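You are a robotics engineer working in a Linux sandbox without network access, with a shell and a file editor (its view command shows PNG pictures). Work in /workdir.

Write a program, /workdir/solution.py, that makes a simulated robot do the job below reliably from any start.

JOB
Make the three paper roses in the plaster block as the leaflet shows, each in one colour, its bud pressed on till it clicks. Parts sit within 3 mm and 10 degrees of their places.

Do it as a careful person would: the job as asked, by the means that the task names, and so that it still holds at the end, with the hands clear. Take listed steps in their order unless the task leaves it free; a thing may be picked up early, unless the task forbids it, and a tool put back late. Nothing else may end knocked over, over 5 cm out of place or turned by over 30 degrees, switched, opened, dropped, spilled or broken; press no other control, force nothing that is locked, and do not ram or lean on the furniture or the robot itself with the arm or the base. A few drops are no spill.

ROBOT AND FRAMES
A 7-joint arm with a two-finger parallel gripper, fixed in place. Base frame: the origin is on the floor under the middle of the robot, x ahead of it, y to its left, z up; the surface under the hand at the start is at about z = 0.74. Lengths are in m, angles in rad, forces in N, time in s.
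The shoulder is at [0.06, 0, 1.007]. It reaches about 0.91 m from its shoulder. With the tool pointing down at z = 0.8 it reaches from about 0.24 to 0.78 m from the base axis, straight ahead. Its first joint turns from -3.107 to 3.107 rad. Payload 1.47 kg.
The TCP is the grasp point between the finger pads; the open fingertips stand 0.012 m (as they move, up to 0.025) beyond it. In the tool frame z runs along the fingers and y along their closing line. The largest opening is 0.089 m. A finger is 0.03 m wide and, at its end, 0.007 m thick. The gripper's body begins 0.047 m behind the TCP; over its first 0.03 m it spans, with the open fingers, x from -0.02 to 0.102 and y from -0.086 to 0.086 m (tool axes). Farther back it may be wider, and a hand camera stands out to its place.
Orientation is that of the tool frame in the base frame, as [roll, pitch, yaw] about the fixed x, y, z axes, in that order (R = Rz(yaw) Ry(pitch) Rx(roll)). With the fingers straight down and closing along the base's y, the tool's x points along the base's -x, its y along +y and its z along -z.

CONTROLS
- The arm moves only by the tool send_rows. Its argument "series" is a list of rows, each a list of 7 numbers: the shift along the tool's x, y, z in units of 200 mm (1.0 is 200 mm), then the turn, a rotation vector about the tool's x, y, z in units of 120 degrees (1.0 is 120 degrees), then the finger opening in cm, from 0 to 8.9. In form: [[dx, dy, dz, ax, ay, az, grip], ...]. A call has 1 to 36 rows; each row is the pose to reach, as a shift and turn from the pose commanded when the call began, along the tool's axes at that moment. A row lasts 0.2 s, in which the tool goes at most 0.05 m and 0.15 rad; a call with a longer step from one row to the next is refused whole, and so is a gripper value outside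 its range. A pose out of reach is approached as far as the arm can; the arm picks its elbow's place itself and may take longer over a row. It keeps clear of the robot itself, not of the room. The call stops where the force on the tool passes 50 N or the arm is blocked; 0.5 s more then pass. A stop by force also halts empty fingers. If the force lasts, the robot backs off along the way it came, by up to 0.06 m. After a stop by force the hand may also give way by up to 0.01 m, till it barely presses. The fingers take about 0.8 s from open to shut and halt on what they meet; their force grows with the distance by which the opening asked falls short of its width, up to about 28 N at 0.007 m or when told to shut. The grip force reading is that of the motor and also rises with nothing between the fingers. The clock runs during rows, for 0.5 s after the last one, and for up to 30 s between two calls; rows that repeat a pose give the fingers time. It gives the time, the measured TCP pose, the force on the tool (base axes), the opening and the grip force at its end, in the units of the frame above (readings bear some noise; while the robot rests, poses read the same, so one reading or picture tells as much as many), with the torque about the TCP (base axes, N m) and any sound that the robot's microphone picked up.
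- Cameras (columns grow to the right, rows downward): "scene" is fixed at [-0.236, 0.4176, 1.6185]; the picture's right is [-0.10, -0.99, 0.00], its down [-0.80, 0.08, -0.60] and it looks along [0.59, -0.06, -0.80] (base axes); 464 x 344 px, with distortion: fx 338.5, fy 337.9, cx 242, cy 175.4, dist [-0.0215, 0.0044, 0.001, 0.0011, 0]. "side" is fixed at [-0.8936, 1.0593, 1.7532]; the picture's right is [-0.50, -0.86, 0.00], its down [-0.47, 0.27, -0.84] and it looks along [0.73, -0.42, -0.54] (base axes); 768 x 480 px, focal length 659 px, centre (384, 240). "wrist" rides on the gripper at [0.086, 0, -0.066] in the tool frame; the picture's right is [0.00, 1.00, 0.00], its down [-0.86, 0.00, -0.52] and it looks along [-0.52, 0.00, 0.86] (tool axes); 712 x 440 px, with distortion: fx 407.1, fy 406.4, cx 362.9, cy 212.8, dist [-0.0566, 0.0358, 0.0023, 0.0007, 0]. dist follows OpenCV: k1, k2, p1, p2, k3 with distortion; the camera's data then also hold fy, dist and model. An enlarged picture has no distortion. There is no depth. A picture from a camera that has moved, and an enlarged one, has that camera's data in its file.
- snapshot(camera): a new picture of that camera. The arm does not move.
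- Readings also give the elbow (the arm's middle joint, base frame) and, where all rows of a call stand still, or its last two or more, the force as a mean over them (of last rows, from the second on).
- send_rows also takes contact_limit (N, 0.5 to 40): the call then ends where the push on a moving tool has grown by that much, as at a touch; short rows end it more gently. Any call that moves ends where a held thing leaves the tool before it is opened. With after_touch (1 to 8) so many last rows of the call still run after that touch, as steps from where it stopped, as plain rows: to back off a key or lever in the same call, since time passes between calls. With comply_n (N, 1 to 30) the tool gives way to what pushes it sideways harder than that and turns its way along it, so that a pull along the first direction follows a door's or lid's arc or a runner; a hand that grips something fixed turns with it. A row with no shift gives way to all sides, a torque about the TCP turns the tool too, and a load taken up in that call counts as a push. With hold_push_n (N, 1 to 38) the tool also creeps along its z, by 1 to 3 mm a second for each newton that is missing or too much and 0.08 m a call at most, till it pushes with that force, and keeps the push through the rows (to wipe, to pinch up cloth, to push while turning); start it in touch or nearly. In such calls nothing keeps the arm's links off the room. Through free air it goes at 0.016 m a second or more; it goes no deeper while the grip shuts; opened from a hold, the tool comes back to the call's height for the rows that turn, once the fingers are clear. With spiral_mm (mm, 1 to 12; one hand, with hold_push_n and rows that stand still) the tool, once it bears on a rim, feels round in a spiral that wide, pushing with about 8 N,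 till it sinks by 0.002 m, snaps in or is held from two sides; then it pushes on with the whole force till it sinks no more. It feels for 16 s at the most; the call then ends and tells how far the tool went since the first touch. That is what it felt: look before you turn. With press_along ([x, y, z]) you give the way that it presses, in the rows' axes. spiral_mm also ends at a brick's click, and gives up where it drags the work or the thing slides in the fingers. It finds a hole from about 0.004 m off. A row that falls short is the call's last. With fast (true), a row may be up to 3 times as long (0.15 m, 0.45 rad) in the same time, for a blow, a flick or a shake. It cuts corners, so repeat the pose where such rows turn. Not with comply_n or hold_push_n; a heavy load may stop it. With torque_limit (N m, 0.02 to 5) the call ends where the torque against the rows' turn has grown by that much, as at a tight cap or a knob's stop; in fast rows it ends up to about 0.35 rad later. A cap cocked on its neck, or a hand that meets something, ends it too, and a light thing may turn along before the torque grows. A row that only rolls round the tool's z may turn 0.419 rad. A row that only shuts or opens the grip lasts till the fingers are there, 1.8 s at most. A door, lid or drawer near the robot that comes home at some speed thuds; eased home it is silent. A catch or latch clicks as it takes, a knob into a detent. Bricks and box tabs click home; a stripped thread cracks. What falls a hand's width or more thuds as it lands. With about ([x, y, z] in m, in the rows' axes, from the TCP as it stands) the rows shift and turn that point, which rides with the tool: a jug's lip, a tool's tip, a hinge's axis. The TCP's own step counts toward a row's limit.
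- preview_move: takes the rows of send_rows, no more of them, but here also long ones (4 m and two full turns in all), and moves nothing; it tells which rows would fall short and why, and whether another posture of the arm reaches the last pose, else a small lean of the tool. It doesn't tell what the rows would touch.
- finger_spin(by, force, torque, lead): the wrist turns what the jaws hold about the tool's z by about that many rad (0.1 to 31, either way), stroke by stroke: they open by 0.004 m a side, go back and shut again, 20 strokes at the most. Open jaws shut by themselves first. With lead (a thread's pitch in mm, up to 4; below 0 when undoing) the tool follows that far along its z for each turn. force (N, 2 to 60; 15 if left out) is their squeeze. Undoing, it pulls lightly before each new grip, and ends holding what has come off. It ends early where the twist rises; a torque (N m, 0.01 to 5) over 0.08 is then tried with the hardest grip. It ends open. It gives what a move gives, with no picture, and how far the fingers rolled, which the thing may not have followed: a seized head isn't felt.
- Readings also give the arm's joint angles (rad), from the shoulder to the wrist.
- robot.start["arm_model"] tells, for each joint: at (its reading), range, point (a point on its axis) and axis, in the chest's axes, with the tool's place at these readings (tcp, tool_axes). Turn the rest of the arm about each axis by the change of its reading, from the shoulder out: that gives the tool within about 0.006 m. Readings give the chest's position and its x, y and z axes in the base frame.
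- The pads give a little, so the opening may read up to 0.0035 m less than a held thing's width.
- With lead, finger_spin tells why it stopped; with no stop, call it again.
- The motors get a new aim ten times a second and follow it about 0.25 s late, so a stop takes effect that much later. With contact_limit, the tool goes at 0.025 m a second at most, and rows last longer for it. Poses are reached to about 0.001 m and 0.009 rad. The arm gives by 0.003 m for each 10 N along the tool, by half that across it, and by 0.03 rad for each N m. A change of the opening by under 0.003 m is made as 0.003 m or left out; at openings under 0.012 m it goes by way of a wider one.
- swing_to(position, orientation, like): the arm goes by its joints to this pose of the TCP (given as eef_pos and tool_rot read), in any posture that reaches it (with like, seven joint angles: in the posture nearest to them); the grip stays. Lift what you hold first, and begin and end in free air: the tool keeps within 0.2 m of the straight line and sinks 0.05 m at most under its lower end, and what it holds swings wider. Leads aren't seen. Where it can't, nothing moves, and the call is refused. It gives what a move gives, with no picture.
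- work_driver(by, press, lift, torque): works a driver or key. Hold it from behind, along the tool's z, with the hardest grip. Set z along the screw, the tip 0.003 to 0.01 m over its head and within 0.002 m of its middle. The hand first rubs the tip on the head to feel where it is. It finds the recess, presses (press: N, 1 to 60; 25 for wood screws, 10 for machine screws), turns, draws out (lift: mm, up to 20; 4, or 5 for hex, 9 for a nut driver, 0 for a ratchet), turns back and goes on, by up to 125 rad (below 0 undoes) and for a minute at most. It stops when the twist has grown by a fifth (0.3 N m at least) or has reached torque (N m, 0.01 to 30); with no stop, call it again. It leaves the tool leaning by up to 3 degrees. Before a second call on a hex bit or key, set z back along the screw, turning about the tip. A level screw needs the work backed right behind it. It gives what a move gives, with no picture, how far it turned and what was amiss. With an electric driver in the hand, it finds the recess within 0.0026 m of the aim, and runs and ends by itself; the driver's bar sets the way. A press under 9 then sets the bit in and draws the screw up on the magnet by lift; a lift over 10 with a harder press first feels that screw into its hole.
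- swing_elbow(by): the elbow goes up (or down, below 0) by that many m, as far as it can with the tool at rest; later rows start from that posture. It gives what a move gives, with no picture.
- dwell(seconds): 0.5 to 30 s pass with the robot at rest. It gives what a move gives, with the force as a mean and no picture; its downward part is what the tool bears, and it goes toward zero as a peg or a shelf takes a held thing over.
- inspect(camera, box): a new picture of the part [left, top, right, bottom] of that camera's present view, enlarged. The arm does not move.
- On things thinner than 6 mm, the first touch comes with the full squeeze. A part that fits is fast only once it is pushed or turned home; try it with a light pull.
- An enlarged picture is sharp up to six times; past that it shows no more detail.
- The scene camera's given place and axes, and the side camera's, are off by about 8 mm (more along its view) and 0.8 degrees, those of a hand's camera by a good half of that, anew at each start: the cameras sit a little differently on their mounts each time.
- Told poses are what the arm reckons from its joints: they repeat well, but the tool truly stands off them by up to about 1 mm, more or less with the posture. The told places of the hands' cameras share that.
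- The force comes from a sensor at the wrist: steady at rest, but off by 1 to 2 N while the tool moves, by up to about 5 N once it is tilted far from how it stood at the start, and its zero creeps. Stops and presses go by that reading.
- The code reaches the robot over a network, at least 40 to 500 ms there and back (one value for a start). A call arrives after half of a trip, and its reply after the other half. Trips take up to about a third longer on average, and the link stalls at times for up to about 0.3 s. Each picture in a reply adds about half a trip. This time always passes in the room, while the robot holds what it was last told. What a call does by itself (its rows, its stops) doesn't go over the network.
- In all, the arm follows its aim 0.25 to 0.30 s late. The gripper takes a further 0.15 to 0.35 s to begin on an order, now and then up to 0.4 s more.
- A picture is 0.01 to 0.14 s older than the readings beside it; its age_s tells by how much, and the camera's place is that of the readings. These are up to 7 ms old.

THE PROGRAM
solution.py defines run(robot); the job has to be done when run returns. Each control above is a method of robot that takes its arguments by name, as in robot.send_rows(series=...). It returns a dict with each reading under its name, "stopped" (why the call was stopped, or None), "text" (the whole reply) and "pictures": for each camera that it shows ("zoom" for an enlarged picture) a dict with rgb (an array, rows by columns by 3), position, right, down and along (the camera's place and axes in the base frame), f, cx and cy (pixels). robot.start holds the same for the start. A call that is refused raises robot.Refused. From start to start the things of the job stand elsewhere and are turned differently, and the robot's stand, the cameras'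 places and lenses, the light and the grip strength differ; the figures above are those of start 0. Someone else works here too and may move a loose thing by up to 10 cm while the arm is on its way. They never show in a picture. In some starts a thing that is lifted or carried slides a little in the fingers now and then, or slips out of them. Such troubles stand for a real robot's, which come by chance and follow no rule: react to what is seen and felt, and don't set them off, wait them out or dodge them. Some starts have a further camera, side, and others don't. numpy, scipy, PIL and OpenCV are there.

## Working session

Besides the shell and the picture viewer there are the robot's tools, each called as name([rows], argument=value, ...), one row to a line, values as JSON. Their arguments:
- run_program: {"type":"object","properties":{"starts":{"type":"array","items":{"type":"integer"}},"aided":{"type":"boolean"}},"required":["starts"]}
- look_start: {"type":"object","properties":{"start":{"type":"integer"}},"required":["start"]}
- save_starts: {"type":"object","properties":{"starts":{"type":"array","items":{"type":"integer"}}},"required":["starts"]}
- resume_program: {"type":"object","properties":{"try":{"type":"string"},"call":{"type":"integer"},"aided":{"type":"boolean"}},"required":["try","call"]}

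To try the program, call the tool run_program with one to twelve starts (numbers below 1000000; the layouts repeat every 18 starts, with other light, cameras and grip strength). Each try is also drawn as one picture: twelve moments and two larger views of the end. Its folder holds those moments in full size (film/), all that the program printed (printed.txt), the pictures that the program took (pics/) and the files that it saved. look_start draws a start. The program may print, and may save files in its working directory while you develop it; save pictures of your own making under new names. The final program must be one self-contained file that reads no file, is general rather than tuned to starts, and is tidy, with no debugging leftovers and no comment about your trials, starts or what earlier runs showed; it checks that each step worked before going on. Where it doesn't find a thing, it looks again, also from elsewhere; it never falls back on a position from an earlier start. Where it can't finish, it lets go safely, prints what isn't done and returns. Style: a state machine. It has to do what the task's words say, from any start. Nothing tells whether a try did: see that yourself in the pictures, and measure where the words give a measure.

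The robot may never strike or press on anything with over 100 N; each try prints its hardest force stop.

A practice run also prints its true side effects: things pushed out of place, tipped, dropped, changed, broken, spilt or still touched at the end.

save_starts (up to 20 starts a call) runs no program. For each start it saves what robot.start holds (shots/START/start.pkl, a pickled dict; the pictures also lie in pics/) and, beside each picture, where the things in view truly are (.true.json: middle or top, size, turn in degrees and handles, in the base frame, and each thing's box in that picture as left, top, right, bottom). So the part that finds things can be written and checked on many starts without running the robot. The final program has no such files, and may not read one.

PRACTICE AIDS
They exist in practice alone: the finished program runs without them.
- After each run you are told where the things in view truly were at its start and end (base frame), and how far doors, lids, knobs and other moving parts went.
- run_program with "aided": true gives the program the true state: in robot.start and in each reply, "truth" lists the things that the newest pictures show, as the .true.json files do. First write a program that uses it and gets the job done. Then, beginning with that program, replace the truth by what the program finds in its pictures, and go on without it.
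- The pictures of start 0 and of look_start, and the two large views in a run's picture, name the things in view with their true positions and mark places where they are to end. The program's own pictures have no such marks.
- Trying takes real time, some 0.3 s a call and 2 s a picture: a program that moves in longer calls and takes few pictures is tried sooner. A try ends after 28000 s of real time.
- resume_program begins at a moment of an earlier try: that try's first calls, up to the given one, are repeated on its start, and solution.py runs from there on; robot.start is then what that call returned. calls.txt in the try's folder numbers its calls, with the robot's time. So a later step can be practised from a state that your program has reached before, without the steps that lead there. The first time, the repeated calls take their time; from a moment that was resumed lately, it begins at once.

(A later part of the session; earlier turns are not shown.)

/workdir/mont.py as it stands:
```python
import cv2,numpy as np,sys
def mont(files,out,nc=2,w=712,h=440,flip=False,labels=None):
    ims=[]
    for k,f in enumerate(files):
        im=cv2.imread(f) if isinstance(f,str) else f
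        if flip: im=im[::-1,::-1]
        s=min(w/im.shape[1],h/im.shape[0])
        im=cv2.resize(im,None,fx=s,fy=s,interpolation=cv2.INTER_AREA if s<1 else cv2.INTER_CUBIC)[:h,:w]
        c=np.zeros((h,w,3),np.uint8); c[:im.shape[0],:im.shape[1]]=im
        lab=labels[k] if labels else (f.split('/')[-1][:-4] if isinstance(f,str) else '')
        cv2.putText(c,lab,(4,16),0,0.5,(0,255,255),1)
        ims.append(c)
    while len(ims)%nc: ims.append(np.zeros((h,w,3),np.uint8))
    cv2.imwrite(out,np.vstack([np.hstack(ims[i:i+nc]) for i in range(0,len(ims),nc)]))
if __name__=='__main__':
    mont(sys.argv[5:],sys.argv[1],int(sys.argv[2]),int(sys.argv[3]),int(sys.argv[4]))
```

```bash
cd /workdir && cat src/g_motion.py src/h_grasp.py; cat dev_run.py inj.py off.py lg.sh mk.sh build.sh
```

```text
# ---------------------------------------------------------------- moving about

class Pilot:
    """Takes the hand from place to place without touching anything."""

    MARGIN = 25.0

    def __init__(self, arm, eye, bench):
        self.arm, self.kin, self.eye, self.bench = arm, arm.kin, eye, bench
        self.load = None

    def forearm_gap(self, obstacles, joints):
        points = self.kin.forward(joints)[1]
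        return np.min(cdist(np.linspace(points[3], points[5], 6), obstacles[:, :3]) - obstacles[:, 3]) - 60

    def gap(self, obstacles, tool, joints):
        """The least gap between the things and the hand or the forearm."""
        return min(self.forearm_gap(obstacles, joints),
                   self.bench.clearance(obstacles, tool, self.arm.opening, self.load))

    def roomy(self, obstacles, tool, margin):
        """Whether the arm can stand at a pose with this gap."""
        return any(self.gap(obstacles, tool, joints) >= margin for joints in self.kin.postures(tool))

    def reaches(self, obstacles, tool):
        return any(self.forearm_gap(obstacles, joints) > 10 for joints in self.kin.postures(tool))

    def line(self, obstacles, start, goal, joints, widening=0.0):
        """Joint angles after a straight move, or None unless the gap keeps up with that at its ends."""
        length = start.distance(goal) + 150 * start.angle(goal)
        shares, gaps = np.linspace(0, 1, int(length / 15) + 2), []
        for share in shares:
            tool = start.toward(goal, share)
            joints = self.kin.solve(tool, joints) if share else joints
            if joints is None:
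                return None
            gaps.append(self.gap(obstacles, tool, joints))
        needed = np.minimum(gaps[0] + widening * length * shares, gaps[-1] + widening * length * (1 - shares))
        return joints if np.all(gaps > np.minimum(needed, self.MARGIN) - 2) else None

    def arc_is_free(self, obstacles, first, last):
        postures = np.linspace(first, last, int(abs(last - first).max() / 0.06) + 2)
        return all(self.gap(obstacles, self.kin.forward(q)[0], q) > self.MARGIN for q in postures)

    def exit(self, obstacles, tool, joints, height):
        """A pose, with its joint angles, that lifts the hand straight to a height over the table."""
        points = np.r_[corners(finger_boxes(self.arm.opening)).reshape(-1, 3), corners(BODY_BOXES).reshape(-1, 3)]
        points = points if self.load is None else np.r_[points, self.load]
        rise = max(0.0, self.bench.table + height - tool(points)[:, 2].min())
        if rise == 0:
            return tool, joints
        for inward in (0, 0.3, 0.7, -0.3):
            above = tool.shifted(rise * (Z - inward * heading(self.kin.azimuth(tool.p))))
            reached = self.line(obstacles, tool, above, joints)
            if reached is not None:
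                return above, reached
        return None

    def routes(self, obstacles, goal):
        """Free ways up, over by the joints and down: the poses at both ends of the arc, and its last posture."""
        postures = self.kin.postures(goal)
        for heights in ((90, 90), (90, 190), (190, 90), (190, 190), (260, 260), (330, 260), (260, 330), (330, 330),
                        (420, 420)):
            out = self.exit(obstacles, self.arm.aim, self.arm.joints, heights[0])
            for joints in postures if out else ():
                over = self.exit(obstacles, goal, joints, heights[1])
                if over and self.arc_is_free(obstacles, out[1], over[1]):
                    yield out[0], *over

    def travel(self, goal, without=None):
        """Goes straight to a near pose, else by a route, which is checked anew from each posture on the way."""
        arm, obstacles, refusals = self.arm, self.bench.obstacles(without), 0
        if (arm.aim.distance(goal) < 250 and arm.aim.angle(goal) < 1
                and self.line(obstacles, arm.aim, goal, arm.joints, 0.2) is not None):
            return self.slide(goal)
        for _ in range(25):
            route = next(itertools.islice(self.routes(obstacles, goal), refusals // 2, None), None)
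            if route is None:
                break
            out, over, joints = route
            pieces = int(abs(joints - arm.joints).max() / (0.5 if refusals % 2 else 1.3)) + 1
            posture = arm.joints + (joints - arm.joints) / pieces
            if arm.aim.distance(out) > 3:
                self.slide(out)
            elif not arm.swing(over if pieces == 1 else self.kin.forward(posture)[0], posture):
                refusals += 1
            elif pieces == 1:
                return self.slide(goal)
        raise Setback("there is no free way")

    def slide(self, goal, step=35.0):
        if self.arm.aim.distance(goal) + 100 * self.arm.aim.angle(goal) > 0.2:
            self.follow([(goal, step)])

    def follow(self, legs):
        if not self.arm.follow(legs, rest=1):
            raise Setback(self.arm.reply["stopped"] or "the arm did not get there")

    def look_at(self, point, radius, slant=0.0):
        """Two close pictures of a point from above, a hand's width apart; none if there is no room."""
        obstacles, out = self.bench.obstacles(), self.kin.azimuth(point)
        for distance, pitch, side in itertools.product((250, 300, 360), (0, 12, -15), (0, 45, -45, 90, -90)):
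            axes = hand_axes(out + side * DEG, NADIR - slant + pitch * DEG)
            pair = [self.eye.facing(point, axes, distance, (aside, -25)) for aside in (55, -55)]
            if all(self.roomy(obstacles, tool, self.MARGIN + 5) for tool in pair):
                return [self.picture(tool, point, radius) for tool in sorted(pair, key=self.arm.aim.distance)]
        return []

    def picture(self, tool, point, radius):
        self.travel(tool)
        return self.eye.close(point, radius, self.load)

    def peeks(self, tool, point, radius):
        """Poses near one of the tool, in its attitude, that show a point from its left and its right."""
        obstacles, found = self.bench.obstacles(), []
        back = -unit((tool.R[:, 0] + tool.axis) * [1, 1, 0])
        for side in (1, -1, 0):
            for aside, up, behind in ((30, 30, 30), (30, 40, 40), (30, 60, 15), (30, 80, 0), (45, 10, 60),
                                      (35, 5, 90), (50, 30, 60), (30, 15, 115), (50, 60, 60)):
                pose = tool.shifted(up * Z + behind * back + side * aside * tool.R[:, 1])
                if (len(found) < 2 and self.eye.sees(pose, point, radius, self.load)
                        and self.roomy(obstacles, pose, 8)):
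                    found.append(pose)
                    break
        return sorted(found, key=self.arm.aim.distance)
# ---------------------------------------------------------------- choosing grasps

Grasp = namedtuple("Grasp", "pose size width cost family")
Placing = namedtuple("Placing", "pose tool cost")
RELEASE = 8.0
MAX_DROP = 8


def grasp_at(tips, axes, size, width, cost, *family):
    """A grasp in the part's frame, from the middle of the fingertips.

    The part gives from its size to the width. Grasps of one family differ only by the part's symmetry.
    """
    return Grasp(Pose(tips - finger_reach(width) * axes[:, 2], axes), size, width, cost, family)


def tips_round(point, axes, slant, depth):
    """The middle of slanting fingertips that take in a point and end only so far below it."""
    beyond = depth if slant == 0 else 0.65 * depth
    inset = min(15.0, (depth - beyond * np.cos(slant) + 1e-6) / max(abs(np.sin(slant)), 1e-9))
    return point + np.sign(slant) * (15 - inset) * axes[:, 0] + beyond * axes[:, 2]


def bowl_grasps(shape):
    """Across the rim, the calyx only by two of its points; or from the back, slanting so as to turn it over."""
    width = {CALYX: 52.7, LARGE: 52.5, MEDIUM: 40.7, SMALL: 28.0}[shape]
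    for side in range(30, 390, 60 if shape is CALYX else 15):
        cost = 0.3 * (side % 60 != 30)
        for pitch, depth in [(0, 4.5)] + [(pitch, 7) for pitch in (0, 15, -15, 30, -30, 45, -45, 60, -60)]:
            axes = hand_axes(side * DEG, pitch * DEG)
            yield grasp_at(shape.height * Z + depth * axes[:, 2], axes, 2 * shape.span, width,
                           cost + abs(pitch) / 15 + 7 - depth, side % 60, pitch, depth)
        for pitch, awkwardness in ((-33, 2), (-22, 5), (58, 2), (45, 5)):
            axes = np.diag([1, -1, -1]) @ hand_axes(side * DEG, pitch * DEG)
            yield grasp_at(tips_round((shape.height - 5) * Z, axes, pitch * DEG, 3.8), axes, 2 * shape.span, width,
                           cost + awkwardness, pitch)


def stem_grasps():
    """From above by the spike, the leaves out of the camera's way; or from the side by collar, spike or foot.

    From the side, only a slanting grasp of the collar lets the camera see the hole; the others serve to move it.
    """
    for side, pitch in itertools.product((90, 70, 110, 50, 130, -90, -70, -110, -50, -130), (0, 15, -15, 30, 45)):
        yield grasp_at((COLLAR + 4 + 6.5 * abs(np.tan(pitch * DEG))) * Z, hand_axes(side * DEG, pitch * DEG), 20, 4,
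                       abs(pitch) / 15 + abs(abs(side) - 90) / 60, side, pitch)
    holds = [(COLLAR - 1, 13, 5.5, pitch, 10) for pitch in (50, 70, 110, 130)]
    holds += [(height, width, depth, 90, 13 - depth) for height, width in ((98, 13), (115, 13), (125, 4), (20, 6))
              for depth in (4.5, 2.2)]
    for (height, width, depth, pitch, cost), side, sign in itertools.product(holds, range(0, 360, 15), (1, -1)):
        axes = hand_axes(side * DEG, sign * pitch * DEG)
        yield grasp_at(tips_round(height * Z, axes, sign * (pitch - 90) * DEG, depth), axes, width + 2, width,
                       2 if sign * pitch == -50 else cost, side, sign * pitch, height)


def bud_grasps():
    """By its upper half, to be fitted; or any way, to be laid down better. Its upper side counts as x."""
    for side in range(0, 360, 15):
        for pitch, beyond in ((90, 5), (90, 3), (78, 0), (45, 0), (30, -4), (15, -9), (0, -15)):
            axes = hand_axes(side * DEG, pitch * DEG)
            corner = beyond * heading(side * DEG) + (13 if pitch > 30 else 16) * Z
            yield grasp_at(corner + 15 * axes[:, 0], axes, 15.6, 15, (5 - beyond) / 4 if pitch > 45 else pitch / 15,
                           pitch, beyond)
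    for side, slant in itertools.product(range(0, 360, 90), (0, 15, 30, 45)):
        axes = turn(-Y * np.pi / 2).T @ hand_axes(side * DEG, slant * DEG)
        size = 28.0 if side % 180 else 15.6
        yield grasp_at(tips_round(14 * Z, axes, slant * DEG, 5.2), axes, size, size - 0.5, 2 + side % 180 / 60,
                       side, slant, None)


GRASPS = {STEM: list(stem_grasps()), BUD: list(bud_grasps()),
          **{shape: list(bowl_grasps(shape)) for shape in (CALYX, LARGE, MEDIUM, SMALL)}}


def picks(bench, obstacles, part):
    """The free grasps of a part, each with its cost and the opening to come with, the best first."""
    obstacles = obstacles[np.linalg.norm(obstacles[:, :3] - part.pose.p, axis=1) < 420]
    lying = part.shape in (STEM, BUD) and part.pose.tilt > 30 * DEG
    upward = Pose(0 * Z, turn(Z * np.arctan2(part.pose.R[2, 1], part.pose.R[2, 0]) * lying))
    found = []
    for grasp in GRASPS[part.shape]:
        grasp = grasp._replace(pose=upward * grasp.pose)
        tool = part.pose * grasp.pose
        slant = np.pi - tool.tilt
        if slant > 65 * DEG:
            continue
        options = []
        for opening in grasp.size + np.array([12, 7]):
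            floor, gap = np.min([bench.gaps(obstacles, tool.shifted(-back * tool.axis), width) for back, width in
                                 ((0, grasp.width), (0, opening), (20, opening), (45, opening))], axis=0)
            if floor > 0.2 and gap > 0.5:
                options.append((max(0.0, 4 - gap) + max(0.0, 1 - floor / 4) + (opening < grasp.size + 10), opening))
                if gap > 4:
                    break
        if options:
            found.append((grasp.cost + min(options)[0] + slant / (30 * DEG), grasp, min(options)[1]))
    return sorted(found, key=lambda pick: pick[0])


def strain(joints):
    """A cost for postures near the ends of the joints' ranges or near a straight wrist."""
    excess = [1.3 - joints[3], joints[3] - 2.6, 0.5 - abs(joints[5]), joints[5] - 2.3, abs(joints[6]) - 2.3]
    return abs(joints[4]) / 2 + 4 * np.maximum(excess, 0).sum()


def placings(pilot, obstacles, targets, held, width):
    """The ways to bring a held part to one of its target poses, or so far over it that the fingers fit."""
    kin, found = pilot.kin, []
    for target in targets:
        drop, lack = 0, np.inf
        while lack > 0 and drop <= MAX_DROP:
            pose = target.shifted(drop * Z)
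            tool = pose * held.inverse()
            lack = 2 - min(pilot.bench.clearance(obstacles, tool, opening) for opening in (width, width + RELEASE))
            drop += max(0.0, np.ceil(lack))
        postures = kin.postures(tool) if lack <= 0 else []
        if postures and kin.postures(tool.shifted(70 * Z)):
            joints = postures[0]
            room = pilot.bench.clearance(obstacles, tool.shifted(40 * Z), width)
            forearm = pilot.forearm_gap(obstacles, joints)
            if forearm > 10:
                found.append(Placing(pose, tool, drop / 2 + strain(joints) + max(0.0, 35 - min(room, forearm)) / 8))
    return sorted(found, key=lambda placing: placing.cost)


def resting_way(pilot, shape, held):
    """The best way to lay a held part on a free place: a bowl as upright as can be, others on their side."""
    bench, obstacles, found = pilot.bench, pilot.bench.obstacles(), []
    for rank, place in enumerate(bench.free_places(pilot.kin.shoulder, min(shape.radius, 30))):
        for side, pitch in itertools.product(range(0, 360, 30), (-42, -35, -25, -12, 0, 15, 30, 45, 57, 65, 72)):
            axes = hand_axes(side * DEG, pitch * DEG) @ held.R
            pose = Pose(place - axes @ shape.middle, axes)
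            pose = pose.shifted((place[2] - pose(shape.skin)[:, 2].min()) * Z)
            wrong = pose.tilt if isinstance(shape, Bowl) else abs(pose.tilt - np.pi / 2)
            awkward = max(0.0, pose.axis @ heading(pilot.kin.azimuth(place)) * {STEM: 1, BUD: -1}.get(shape, 0))
            found.append((rank + wrong / (3 * DEG) + 6 * awkward, pose))
    best = None
    for cost, pose in sorted(found, key=lambda entry: entry[0]):
        if best and cost >= best.cost:
            break
        for way in placings(pilot, obstacles, [pose], held, pilot.arm.opening):
            roomy = (bench.clearance(obstacles, way.tool.shifted(50 * Z), OPEN) > 5
                     and np.all(cdist(pose(shape.skin), obstacles[:, :3]) > obstacles[:, 3]))
            if roomy and (best is None or cost + way.cost < best.cost):
                best = way._replace(cost=cost + way.cost)
    return best
import pickle,time,traceback,os,sys
np.set_printoptions(precision=2,suppress=True,linewidth=200)
DEV=dict(stop=None,resume=None,loud=False)
LOG=open('log.txt','w'); STORE=[]; CK={}
def log(*a,loud=False):
    print(*a,file=LOG); LOG.flush()
    if loud or DEV['loud']: print(*a)
def ps(p): return f'{p.p} tilt {p.tilt/DEG:.1f} spin {p.spin/DEG:.1f}'
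class Spy:
    def __init__(s,r): s.r=r; s.last_truth=s.q=None; s.start=r.start; s.Refused=r.Refused; s.n=0; s.truth={}; s.clock=0
    def __getattr__(s,name):
        f=getattr(s.r,name)
        def call(**kw):
            s.n+=1
            try: r=f(**kw)
            except s.Refused as e: s.n-=1; log('   REFUSED',s.n,name,e,*([np.array(kw['like']),np.array(kw['position'])*1000,'from',s.q] if 'like' in kw else [])); raise
            s.clock=r.get('clock',s.clock); s.q=np.array(r['joint angles']) if 'joint angles' in r else s.q
            for t in r.get('truth',[]): s.truth[t['name']+str(np.round(t['centre'],2))]=t
            s.last_truth=r.get('truth') or getattr(s,'last_truth',None)
            if name in('send_rows','swing_to'):
                ex={k:v for k,v in kw.items() if k not in('series','position','orientation','like')}
                snd=[l for l in r['text'].split('\n') if any(w in l.lower() for w in('sound','click','thud','heard'))]
                log(f'   {s.n} {name[:5]} {len(kw.get("series",[]))} {ex or ""} p',np.array(r['eef_pos'])*1000,'w %.1f/%.0f'%(r['grip_width']*1000,r['grasp_force']),'F',np.array(r['ft_force']),r['stopped'] or '',snd or '',*(['q',np.array(r['joint angles']),'want',np.array(kw['like']),np.array(kw['position'])*1000] if name=='swing_to' else []))
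            return r
        return call
def _store(f):
    def g(s,*a,**k):
        v=f(s,*a,**k); v.index=len(STORE); spy=s.arm.robot
        STORE.append(dict(png=cv2.imencode('.jpg',v.rgb,[1,97,cv2.IMWRITE_JPEG_SAMPLING_FACTOR,cv2.IMWRITE_JPEG_SAMPLING_FACTOR_444])[1],f=v.f,c=v.centre,p=v.tool.p,R=v.tool.R,screens=list(v.screens),call=spy.n,state=DEV.get('state'),fits=[],truth=getattr(spy,'last_truth',None)))
        log(f'   {spy.n} picture #{v.index}')
        return v
    return g
Eye.wide=_store(Eye.wide); Eye.close=_store(Eye.close)
_fit,_depth=fit,[0]
def _note(name,shape,views,r,start=None):
    log(f'   {name} {shape.name} #{[getattr(v,"index",None) for v in views]} sup {r.support:.2f} det {r.detail:.2f} n {r.count}',ps(r.pose),'' if start is None else f'moved {r.pose(shape.middle)-start(shape.middle)} {r.pose.angle(start)/DEG:.1f}deg')
    for v in views:
        if hasattr(v,'index'): STORE[v.index]['fits'].append((shape.name,r.pose.p,r.pose.R,r.support,r.detail))
def fit(shape,colour,views,pose,*a,**k):
    r=_fit(shape,colour,views,pose,*a,**k)
    if not _depth[0]: _note('fit',shape,views,r,pose)
    return r
def _quiet(f,note=None):
    def g(*a,**k):
        _depth[0]+=1
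        try: r=f(*a,**k)
        finally: _depth[0]-=1
        if note and not _depth[0]: note(a,r)
        return r
    return g
recognise=_quiet(recognise,lambda a,r:_note('recognise',a[0],a[2],r))
recognise_standing=_quiet(recognise_standing,lambda a,r:_note('standing',STEM,a[0],r))
seek=_quiet(seek,lambda a,r:_note('seek',a[0],a[2],r,a[3]))
recognise_lying=_quiet(recognise_lying,lambda a,r:_note('lying',STEM,a[0],r))
recognise_held=_quiet(recognise_held,lambda a,r:_note('held',a[0],[a[1]],r,a[2]))
Bench.update=_quiet(Bench.update,lambda a,r:log('   spots',[(s.colour,*np.int32(s.middle[:2]).tolist(),round(s.radius),'S'*s.standing) for s in a[0].spots]))
SHAPES={s.name:s for s in (STEM,*LAYERS)}
import zlib
_ZC={}
def _z(a):
    b=zlib.compress(pickle.dumps(a)); return _ZC.setdefault(b,b)
def _u(b): return pickle.loads(zlib.decompress(b)) if isinstance(b,bytes) else b
def checkpoint(j):
    b=j.bench; P=lambda p:p and (p.p,p.R)
    return dict(v2=1,call=j.arm.robot.n,left=len(j.steps),mount=P(j.eye.mount),mat=j.eye.palette.mat,block=P(b.block),table=b.table,leaflet=P(b.leaflet),spots=[tuple(s) for s in b.spots],
      roses=[[(p.shape.name,p.colour,P(p.pose)) for p in r] for r in b.roses],mats=_z(b.mats.astype(np.float16)),free=_z(b.free),aim=P(j.arm.aim),grip=j.arm.grip)
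def restore(j,c):
    P=lambda p:p and Pose(*p)
    j.steps=STEPS[-c['left']-(0 if c.get('v2') else 3):]; j.eye.mount=P(c['mount']); j.eye.palette=Palette.__new__(Palette); j.eye.palette.mat=c['mat']; j.eye.palette.known=True
    b=j.bench=Bench(P(c['block'])); b.table=c['table']; b.leaflet=P(c['leaflet']); b.spots=[Spot(*s) for s in c['spots']]
    b.roses=[[Part(SHAPES[n],co,P(p)) for n,co,p in r] for r in c['roses']]; b.mats=_u(c['mats']).astype(np.float32); b.free=_u(c['free']); b.mosaic=bench_mosaic([],2.0)
    if not c.get('v2'):
        for r in b.roses:
            if r:
                by=(r[3+(len(r)>4)].pose.p-r[0].pose.p)*[1,1,0]; r[:]=[p._replace(pose=Pose([*(r[0].pose.p+by)[:2],p.pose.p[2]],p.pose.R)) for p in r]
    j.arm.aim=P(c['aim']); j.arm.grip=c['grip']; j.pilot=Pilot(j.arm,j.eye,b)
class Stop(BaseException): pass
def SI(j): return STEPS.index(j.steps[0]) if j.steps else 21
def _state(name):
    f=getattr(Job,name)
    def g(j):
        st=j.steps[0] if j.steps else None
        DEV['state']=f'{SI(j)}:{name}'
        if name=='begin' and j.setbacks==0 and not j.tried:
            CK.setdefault(SI(j),checkpoint(j))
            if DEV['stop'] is not None and SI(j)>=DEV['stop']: raise Stop()
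        if name!='begin': log(f'{DEV["state"]} {st and st.shape and st.shape.name} {st and st.rose} call {j.arm.robot.n} t {j.arm.robot.clock:.0f} real {time.time()-T0:.0f}')
        try: return f(j)
        except Exception as e:
            if not isinstance(e,Setback): log(traceback.format_exc()[-900:],loud=True)
            log(f'SETBACK {DEV["state"]} {st and st.shape and st.shape.name} call {j.arm.robot.n}: {str(e)[:110]}',loud=True); raise
    setattr(Job,name,g)
for _n in 'begin review straighten survey calibrate locate grasp align insert release press verify recover finish give_up set_down'.split():
    if hasattr(Job,_n): _state(_n)
def _tell(name,show):
    f=getattr(Job,name)
    def g(j,*a,**k):
        t=time.process_time(); r=f(j,*a,**k); log(f'   {name} ({time.process_time()-t:.1f}s)',show(j,r)); return r
    setattr(Job,name,g)
_tell('choose_grasp',lambda j,r:f'cost {r[0].cost:.1f} open {r[1]:.0f} in part: {ps(r[0].pose)} tool {ps(j.part.pose*r[0].pose)}')
_tell('bring',lambda j,r:f'err {j.arm.pose.p-j.arm.aim.p} part err {(j.arm.pose*j.held).p-(j.arm.aim*j.held).p} at {(j.arm.pose*j.held).p} seat {j.placing.pose.p} cost {j.placing.cost:.1f} x {j.arm.aim.R[:,0]} z {j.arm.aim.axis}')
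_tell('measure_held',lambda j,r:f'held {j.held.p} axis {j.held.axis}')
def run(robot):
    global T0; T0=time.time()
    spy=Spy(robot); saved=None
    if DEV['resume']:
        saved=pickle.load(open(f'/workdir/runs/{DEV["resume"][0]}/ck.pkl','rb'))
        spy.start={**saved['start'],**{k:v for k,v in robot.start.items() if k!='pictures'}}; spy.start['pictures']=saved['start']['pictures']
    job=Job(spy)
    if saved:
        c=saved['ck'][DEV['resume'][1]]; restore(job,c); spy.n=c['call']; job.survey_=job.survey; 
        first=[True]
        def survey():
            if first[0]: first[0]=False; return job.begin
            return job.survey_()
        job.survey=survey
    try: job.run()
    except Stop: pass
    except Exception: log(traceback.format_exc()[-1500:],loud=True)
    log(f'END left {len(job.steps)} calls {spy.n} pictures {len(STORE)} t {spy.clock:.0f} real {time.time()-T0:.0f} cpu {time.process_time():.0f}',loud=True)
    st={k:v for k,v in spy.start.items() if k!='pictures'}; st['pictures']={'wrist':job.eye.lens}
    pickle.dump(dict(start=st,ck=CK),open('ck.pkl','wb'))
    pickle.dump(dict(views=STORE,mount=(job.eye.mount.p,job.eye.mount.R),mat=job.eye.palette and job.eye.palette.mat),open('store.pkl','wb'))
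_align=Job.align; _rng=None; _done=set()
def align(j):
    global _rng
    a=j.arm; k=SI(j)
    if _rng is None: _rng=np.random.default_rng(int(abs(j.bench.block.p[0])*100)+DEV.get('seed',0))
    if k not in _done and not (j.step.shape is STEM and j.part.pose.tilt>.5):
        _done.add(k)
        if _rng.random()<DEV.get('p',{}).get(k//3,0):
            here=(a.pose*j.held).p
            for _ in range(30):
                s=_rng.uniform(*DEV.get('span',(0.05,0.8))); p=here+s*(j.mouth()-here); p[2]=j.bench.table+_rng.uniform(110,230)
                R=a.aim.R@turn(Y*_rng.uniform(-35,65)*DEG*(j.step.shape not in(STEM,BUD)))@turn(X*_rng.uniform(-20,20)*DEG)
                tool=Pose(p-R@j.held.p,R)
                if j.pilot.roomy(j.bench.obstacles(),tool,28):
                    j.pilot.travel(tool); g=a.grip; a.set_grip(g+30); a.set_grip(g)
                    raise Setback(f'INJECTED drop at {np.int32(p)}')
    return _align(j)
Job.align=align; _state('align')
_give=Job.give_up
def give_up(j):
    st=j.step; log(f'GAVE UP {st.shape and st.shape.name} {st.rose}',loud=True)
    with suppress(Exception):
        if j.held: j.set_down()
    j.let_go(Z)
    j.steps=[s for s in j.steps if s.rose!=st.rose]; j.steps.insert(0,st)
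    return j.advance
Job.give_up=give_up
"""offline job from a checkpoint"""
import os,sys,pickle,numpy as np
os.chdir('/workdir'); os.system('./build.sh lib')
src=open('lib.py').read()+'\n'+open('dev_run.py').read().replace("open('log.txt','w')","open('/tmp/off_log.txt','w')")
exec(compile(src,'off_lib','exec'),globals())
class Still:
    class Refused(Exception): pass
    def __init__(s,start): s.start=start; s.n=0; s.clock=0
def offline(run,k,opening=None):
    saved=pickle.load(open(f'runs/{run}/ck.pkl','rb')); j=Job(Still(saved['start'])); restore(j,saved['ck'][k])
    if opening is not None: j.arm.reply=dict(j.arm.reply,grip_width=opening/1000)
    return j
#!/bin/bash
# lg.sh RUN FROM TO [all]: log of steps FROM..TO
awk -v a=$2 -v b=$3 '/^[0-9]+:/{split($1,x,":"); s=x[1]+0} s>=a && s<=b' /workdir/runs/$1/log.txt | if [ -z "$4" ]; then grep -v -E "picture #|swing 0  p.*\]  *$|send_ [0-9]+  p.*\]  *$"; else grep -v "picture #"; fi | sed -e 's/stopped in row/STOP/; s/: the force on the tool changed[^[]*/ /; s/  */ /g' | cut -c1-220
#!/bin/bash
# mk.sh "python statements" : dev build with options
cd /workdir; echo "$1" > /tmp/opt.py; ./build.sh dev_run.py /tmp/opt.py; python3 -c "import ast;ast.parse(open('solution.py').read())"
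#!/bin/bash
# build.sh [extra files] -> solution.py ; lib.py is always the plain concatenation
cd /workdir; python3 - "$@" <<'PY'
import glob,sys
parts=[open(f).read().strip('\n') for f in sorted(glob.glob('src/*.py'))]
text='\n\n\n'.join(parts)+'\n'
open('lib.py','w').write(text)
if sys.argv[1:]!=['lib']:
    open('solution.py','w').write(text+''.join('\n\n'+open(f).read() for f in sys.argv[1:]))
PY
```

```bash
cd /workdir && ./lg.sh 030_start28 14 14 | head -40; cat sg.py; cat sv.py
```

```text
14:locate small ring 2 call 481 t 781 real 1078
 482 swing 0 p [ 383.6 -267.1 917.4] w 37.5/0 F [ 0.4 -0.5 1.5] q [-0.7 -0.36 -0.02 2.78 -0.31 0.18 0.39] want [-0.71 -0.36 0. 2.78 -0.31 0.18 0.4 ] [ 384.34 -266.73 917.65]
 recognise small ring #[148, 149] sup 0.70 det 0.00 n 151 [ 385.51 -344.83 785.14] tilt 175.9 spin -31.2 
14:grasp small ring 2 call 485 t 787 real 1086
 choose_grasp (0.1s) cost 2.0 open 42 in part: [ 0. -2.42 -10.03] tilt 33.0 spin -90.0 tool [ 385.67 -343.13 795.31] tilt 151.1 spin -97.0
 487 swing 0 p [ 347.6 -328.5 886.8] w 42.8/0 F [ 0.3 -0.6 0.9] q [-0.6 -0.17 -0.23 2.6 -0.54 0.4 -0.68] want [-0.62 -0.17 -0.21 2.6 -0.53 0.39 -0.69] [ 347.31 -328.73 886.54]
 488 swing 0 p [ 389.5 -321.4 857.9] w 42.8/0 F [ 0.4 -0.7 -0.1] q [-0.49 0.04 -0.15 2.42 -0.84 0.6 -1.35] want [-0.65 0.04 0. 2.42 -0.85 0.6 -1.35] [ 388.91 -321.59 858.12]
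 fit small ring #[150] sup 0.39 det 0.00 n 80 [ 385.73 -345.07 785.24] tilt 175.2 spin -39.0 moved [ 0.31 -0.14 0.11] 1.5deg
SETBACK 14:grasp small ring call 490: the part is no longer where it was
14:recover small ring 2 call 490 t 795 real 1095
14:survey small ring 2 call 491 t 798 real 1096
 492 swing 0 p [ 74.9 -562.2 1110.4] w 42.8/0 F [ 0.5 -0.6 1.5] q [-1.69 0.4 -0.04 1.14 0.4 1.7 -1.8 ] want [-1.72 0.4 -0. 1.14 0.39 1.69 -1.79] [ 74.99 -561.88 1110.46]
 fit block #[159, 158, 160, 161] sup 0.59 det 0.31 n 373 [525.73 108.07 788.74] tilt 0.0 spin -111.4 moved [0.59 0.29 0.01] 0.0deg
 fit block #[159, 158, 160, 161] sup 0.59 det 0.32 n 373 [525.74 108.08 788.74] tilt 0.0 spin -111.4 moved [-2.26 -3.92 0.01] 3.4deg
 spots [(5, 344, -254, 8, ''), (6, 322, 246, 10, ''), (6, 198, 640, 8, ''), (6, 212, 638, 6, ''), (7, 386, -344, 13, ''), (7, 448, -322, 8, '')]
14:locate small ring 2 call 522 t 834 real 1151
 523 swing 0 p [508.8 271.9 994.5] w 42.8/0 F [ 0.7 -0.3 0.5] q [ 0.12 0.05 0.47 1.95 -0.16 0.99 -0.59] want [ 0.07 0.06 0.53 1.95 -0.16 0.99 -0.59] [508.79 270.96 994.65]
 524 swing 0 p [ 383.9 -262.8 917.2] w 42.8/0 F [ 0.3 -0.9 1.7] q [-0.72 -0.37 0.02 2.79 -0.28 0.19 0.37] want [-0.7 -0.37 0. 2.79 -0.31 0.19 0.4 ] [ 383.87 -262.74 917.65]
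 recognise small ring #[166, 167] sup 0.68 det 0.00 n 139 [ 381.65 -345.27 782.5 ] tilt 165.0 spin -131.9 
14:grasp small ring 2 call 527 t 847 real 1165
 choose_grasp (0.1s) cost 2.0 open 42 in part: [ 2.09 -1.21 -10.03] tilt 33.0 spin -30.0 tool [ 381.37 -345.25 792.82] tilt 161.9 spin -152.1
 529 swing 0 p [ 394. -339.3 857.5] w 42.8/0 F [-0.1 -0.4 -0.9] q [-0.65 0.26 -0.03 2.04 -0.33 1. -0.89] want [-0.68 0.26 0. 2.04 -0.34 1.01 -0.88] [ 393.95 -339.21 857.3 ]
 fit small ring #[168] sup 0.40 det 0.00 n 80 [ 381.88 -345.22 782.54] tilt 165.2 spin -135.0 moved [0.22 0.02 0.03] 1.9deg
SETBACK 14:grasp small ring call 531: the part is no longer where it was
14:recover small ring 2 call 531 t 854 real 1172
14:survey small ring 2 call 532 t 856 real 1174
 533 swing 0 p [ 94.4 -501.2 1111.1] w 42.8/0 F [0.3 0.1 1.4] q [-1.64 0.16 -0.05 1.47 0.4 1.63 -1.86] want [-1.69 0.16 -0. 1.47 0.39 1.62 -1.85] [ 94.99 -501.06 1110.46]
 fit block #[177, 176, 178, 175] sup 0.57 det 0.37 n 481 [525.36 107.96 788.73] tilt 0.0 spin -111.3 moved [0.21 0.18 0.01] 0.0deg
 fit block #[177, 176, 178, 175] sup 0.56 det 0.36 n 481 [525.36 107.95 788.73] tilt 0.0 spin -111.3 moved [ 1.36 -0.05 0.01] 3.3deg
 spots [(5, 346, -254, 8, ''), (6, 550, -710, 10, ''), (6, 324, 244, 8, ''), (6, 170, 602, 7, ''), (6, 232, -534, 6, ''), (7, 386, -346, 12, ''), (7, 448, -320, 8, '')]
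14:locate small ring 2 call 563 t 894 real 1233
 564 swing 0 p [482.8 264.8 969. ] w 42.8/0 F [ 0.9 -0.2 0.5] q [-0.05 0.01 0.63 2.07 -0.08 0.94 -0.65] want [-0.05 0. 0.63 2.07 -0.08 0.94 -0.65] [482.34 265.23 969.18]
 565 swing 0 p [ 436.5 -240.2 958.1] w 42.8/0 F [ 0.7 -0.3 1.8] q [-0.56 -0.36 -0.01 2.65 -0.2 0.31 0.3 ] want [-0.56 -0.36 -0.01 2.65 -0.22 0.32 0.31] [ 435.95 -239.61 957.78]
 recognise small ring #[184, 185] sup 0.44 det 0.00 n 166 [ 456.87 -309.3 748.89] tilt 102.3 spin -11.1 
 recognise small ring #[186, 187] sup 0.69 det 0.00 n 144 [ 385.6 -344.03 785.7 ] tilt 178.4 spin -65.3 
14:grasp small ring 2 call 573 t 912 real 1259
 choose_grasp (0.1s) cost 2.0 open 42 in part: [ -2.09 -1.21 -10.03] tilt 33.0 spin -150.0 tool [ 383.56 -342.72 795.73] tilt 147.0 spin -33.9
 575 swing 0 p [ 362. -373. 930.] w 42.8/0 F [ 0.4 -1.4 1.8] q [-0.84 -0.15 -0.22 2.59 -1.1 -0.04 -0.75] want [-0.87 -0.15 -0.19 2.6 -1.11 -0.05 -0.74] [ 361.09 -372.98 929.66]
 576 swing 0 p [ 364.6 -328.7 859.1] w 42.8/0 F [ 0.4 -0.9 1.6] q [-1.06 0.09 -0.05 2.4 -2. -0.28 -1.47] want [-1.12 0.09 0.01 2.4 -2.03 -0.28 -1.45] [ 363.95 -328.05 858.55]
 fit small ring #[188] sup 0.42 det 0.00 n 78 [ 386.59 -343.1 785.97] tilt 178.6 spin -62.7 moved [0.97 0.91 0.27] 0.4deg
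"""sg.py RUN:idx ... montage over several runs"""
from sv import *
ims=[];lab=[];C={}
for a in sys.argv[1:]:
    run,idx=a.split(':'); V=C.get(run) or C.setdefault(run,views(run))
    for i in idx.split(','):
        v=V[int(i)]; im=bgr(v,.75)
        for n,p,R,s,d in v.d['fits'][-1:]: draw(v,SH[n],Pose(p,R),im=im,r=.9)
        ims.append(im); lab.append(f'{run[4:]} {i} {v.d["state"]}')
nc=min(len(ims),3 if len(ims)<10 else 4); w=1400//nc if nc>1 else 700
mont(ims,'v/a.png',nc,w,int(w*.66),labels=lab)
"""sv.py RUN i j k.. | state-substring : montage of stored views with fits"""
from dev import *
SH={s.name:s for s in (STEM,SPIKE,BLOCK,LEAFLET,*LAYERS)}
def views(run):
    s=pickle.load(open(f'runs/{run}/store.pkl','rb')); eye=FakeEye(); eye.mount=Pose(*s['mount'])
    eye.palette=Palette.__new__(Palette); eye.palette.mat=s['mat']
    out=[]
    for d in s['views']:
        v=mkview(eye,d); v.d=d; out.append(v)
    return out
if __name__=='__main__':
    V=views(sys.argv[1]); args=sys.argv[2:]; raw='raw' in args; args=[a for a in args if a!='raw']
    idx=[int(a) for a in args] if args[0].lstrip('-').isdigit() else [i for i,v in enumerate(V) if any(a in v.d['state'] for a in args)]
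    ims=[]
    for i in idx:
        v=V[i]; im=bgr(v,0.75)
        if not raw:
            for n,p,R,s,d in v.d['fits']: draw(v,SH[n],Pose(p,R),im=im,r=1.0 if len(idx)<7 else 1.5)
        ims.append(im)
    nc=1 if len(idx)==1 else 2 if len(idx)<=4 else 3 if len(idx)<=9 else 4 if len(idx)<=16 else 6
    w=min(900,1500//nc)
    mont(ims,'v/a.png',nc,w,int(w*0.75),labels=[f'{i} {V[i].d["state"]}' for i in idx])
```

```bash
cd /workdir && python3 sv.py 030_start28 148 149 150 166 167 168; cat dev.py | head -70; grep -h "recognise " runs/030_*/log.txt | awk '{print $2,$3, $(NF-2), $0}' | grep -E "tilt 1[0-9][0-9]\." | grep -v bud | cut -c1-200 | head -30
```

```text
import pickle,cv2,numpy as np,sys,time,os
os.system('./build.sh lib')
from lib import *
import lib
from mont import mont
np.set_printoptions(precision=2,suppress=True,linewidth=200)
class FakeEye(Eye):
    def __init__(s): s.mount=CAMERA; s.palette=None
def mkview(eye,d):
    A=d['R']@CAMERA.R
    pic=dict(f=d['f'],cx=d['c'][0],cy=d['c'][1],rgb=cv2.imdecode(d['png'],1),right=A[:,0],down=A[:,1],along=A[:,2])
    v=View(eye,pic,d['p'],d['screens'] if 'screens' in d else list(corners(finger_boxes(d['opening']+1)+[-1,1]))); v.truth=d.get('truth'); return v
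def load(run):
    s=pickle.load(open(f'runs/{run}/store.pkl','rb')); eye=FakeEye()
    V={k:mkview(eye,d) for k,d in s.items() if k!='truth'}
    return eye,V,s.get('truth')
def bgr(v,g=1.0): return np.clip(255*(v.rgb/255.)**g,0,255).astype(np.uint8)[...,::-1].copy()
def dots(im,uv,col=(0,255,255),r=1.3):
    for q in np.reshape(uv,(-1,2)):
        if np.all(abs(q)<5000): cv2.circle(im,tuple(int(x) for x in q*8),int(r*8),col,-1,cv2.LINE_AA,3)
RUNS=['009_start0','009_start7','009_start9','009_start11']
PAL=np.array([[60,0,60],[0,0,0],[140,120,90],[60,120,170],[0,200,0],[0,0,230],[255,255,255],[220,130,255]],np.uint8)
def prep(run):
    eye,V,T=load(run); S=[v for k,v in V.items() if k.startswith('survey')]
    eye.palette=Palette(S); b=find_block(S,790)
    top=calibrate(eye,S+[v for k,v in V.items() if k.startswith('cal')],b)
    for v in V.values():
        for k in ('covered','classes'): v.__dict__.pop(k,None)
    return eye,V,T,S,b,top
def draw(v,shape,pose,g=0.7,im=None,r=1.2):
    im=bgr(v,g) if im is None else im
    P,N,W,D=shape.edges(pose.local(v.camera.p)); uv=v.project(pose(P))
    dots(im,uv[W==1],r=r); dots(im,uv[W<1],(255,255,0),r=r); return im
def kind(name):
    sh=STEM if 'stem' in name else CALYX if 'calyx' in name else LARGE if 'large' in name else MEDIUM if 'medium' in name else SMALL if 'small' in name else BUD
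    co=RED if 'red' in name else PINK if 'pink' in name else CREAM if 'cream' in name else GREEN
    return sh,co
def old_eye():
    eye=FakeEye(); eye.mount=Pose(CAMERA.p+[-2.173,5.558,4.809],turn(np.array([-2.784,-1.352,4.795])*1e-3)@CAMERA.R)
    eye.palette=Palette([old_view(eye,'004_start2/calyx_top'),old_view(eye,'004_start2/calyx_side')]); return eye
def old_view(eye,n,opening=88):
    d=pickle.load(open(f'runs/{n}.pkl','rb')); return View(eye,d['pic'],d['p']*1000,list(corners(finger_boxes(opening+1)+[-1,1])))
def refit(build,x,sig,items,reaches,pose_sig=[.5,.5,.5,.01,.01,.05]):
    """items: [view,pose,colour(,sig)] ; joint GN on shape params and per-view poses"""
    x0=np.array(x,float); x=x0.copy(); P0=[it[1] for it in items]; n=len(x)
    for reach in reaches:
        sh=build(x); shs=[build(x+1e-5*e) for e in np.eye(n)]
        H=np.diag(1/np.array(sig,float)**2); g=-H@(x-x0); back=[]
        for it,p0 in zip(items,P0):
            v,pose,co=it[:3]; e=pose.local(v.camera.p); P,N,W,D=sh.edges(e); W=W*0+1
            off,cl,seen=find_edges(v,pose(P),N@pose.R.T,reach,co)
            Js=np.zeros((len(P),n))
            for i,s2 in enumerate(shs):
                P2=s2.edges(e)[0]
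                if len(P2)==len(P): Js[:,i]=np.clip(((P2-P)*N).sum(1)/1e-5,-30,30)
            Nw=N@pose.R.T; Jp=np.c_[Nw,np.cross(pose(P)-pose.p,Nw)]
            w=W*cl*seen/(1+(off/(0.4*reach))**2)/(0.1+.4*reach)**2
            A=np.diag(1/np.array(it[3] if len(it)>3 else pose_sig)**2); away=np.r_[pose.p-p0.p,turn_vector(pose.R@p0.R.T)]
            Hpp=Jp.T*w@Jp+A; gp=Jp.T*w@off-A@away; Hsp=Js.T*w@Jp; K=np.linalg.inv(Hpp)
            H=H+Js.T*w@Js-Hsp@K@Hsp.T; g=g+Js.T*w@off-Hsp@K@gp; back.append((K,gp,Hsp))
        dx=np.linalg.solve(H,g); x=x+dx
        for it,(K,gp,Hsp) in zip(items,back):
            d=K@(gp-Hsp.T@dx); it[1]=Pose(it[1].p+d[:3],turn(d[3:])@it[1].R)
    return x
small ring 174.1    recognise small ring #[148, 149] sup 0.73 det 0.00 n 136 [636.71  41.19 785.05] tilt 174.1 spin 39.6 
small ring 168.2    recognise small ring #[182, 183] sup 0.70 det 0.00 n 138 [ 393.81 -382.46  782.63] tilt 168.2 spin -24.4 
small ring 178.2    recognise small ring #[200, 201] sup 0.73 det 0.00 n 146 [ 392.87 -386.41  785.03] tilt 178.2 spin 80.5 
small ring 175.9    recognise small ring #[148, 149] sup 0.70 det 0.00 n 151 [ 385.51 -344.83  785.14] tilt 175.9 spin -31.2 
small ring 165.0    recognise small ring #[166, 167] sup 0.68 det 0.00 n 139 [ 381.65 -345.27  782.5 ] tilt 165.0 spin -131.9 
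small ring 102.3    recognise small ring #[184, 185] sup 0.44 det 0.00 n 166 [ 456.87 -309.3   748.89] tilt 102.3 spin -11.1 
small ring 178.4    recognise small ring #[186, 187] sup 0.69 det 0.00 n 144 [ 385.6  -344.03  785.7 ] tilt 178.4 spin -65.3 
small ring 165.9    recognise small ring #[206, 207] sup 0.69 det 0.00 n 138 [ 382.03 -345.12  782.92] tilt 165.9 spin -140.9 
small ring 101.6    recognise small ring #[224, 225] sup 0.41 det 0.00 n 167 [ 439.07 -332.69  748.87] tilt 101.6 spin -39.0 
small ring 128.9    recognise small ring #[226, 227] sup 0.47 det 0.00 n 165 [ 455.34 -308.13  760.96] tilt 128.9 spin -47.9 
small ring 105.6    recognise small ring #[243, 244] sup 0.44 det 0.00 n 165 [ 438.4  -332.46  751.06] tilt 105.6 spin 24.3 
small ring 176.9    recognise small ring #[245, 246] sup 0.69 det 0.00 n 146 [ 385.5  -344.52  785.53] tilt 176.9 spin -40.3 
small ring 175.6    recognise small ring #[265, 266] sup 0.72 det 0.00 n 145 [ 385.74 -345.    785.34] tilt 175.6 spin -12.7 
small ring 168.8    recognise small ring #[285, 286] sup 0.67 det 0.00 n 137 [ 382.81 -345.19  782.68] tilt 168.8 spin -124.9 
small ring 105.5    recognise small ring #[303, 304] sup 0.42 det 0.00 n 164 [ 438.23 -332.5   750.8 ] tilt 105.5 spin -35.5 
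small ring 126.8    recognise small ring #[303, 304] sup 0.55 det 0.00 n 170 [ 394.8  -337.83  766.69] tilt 126.8 spin -26.9 
small ring 174.5    recognise small ring #[305, 306] sup 0.68 det 0.00 n 150 [ 385.11 -345.11  784.25] tilt 174.5 spin -54.3 
```

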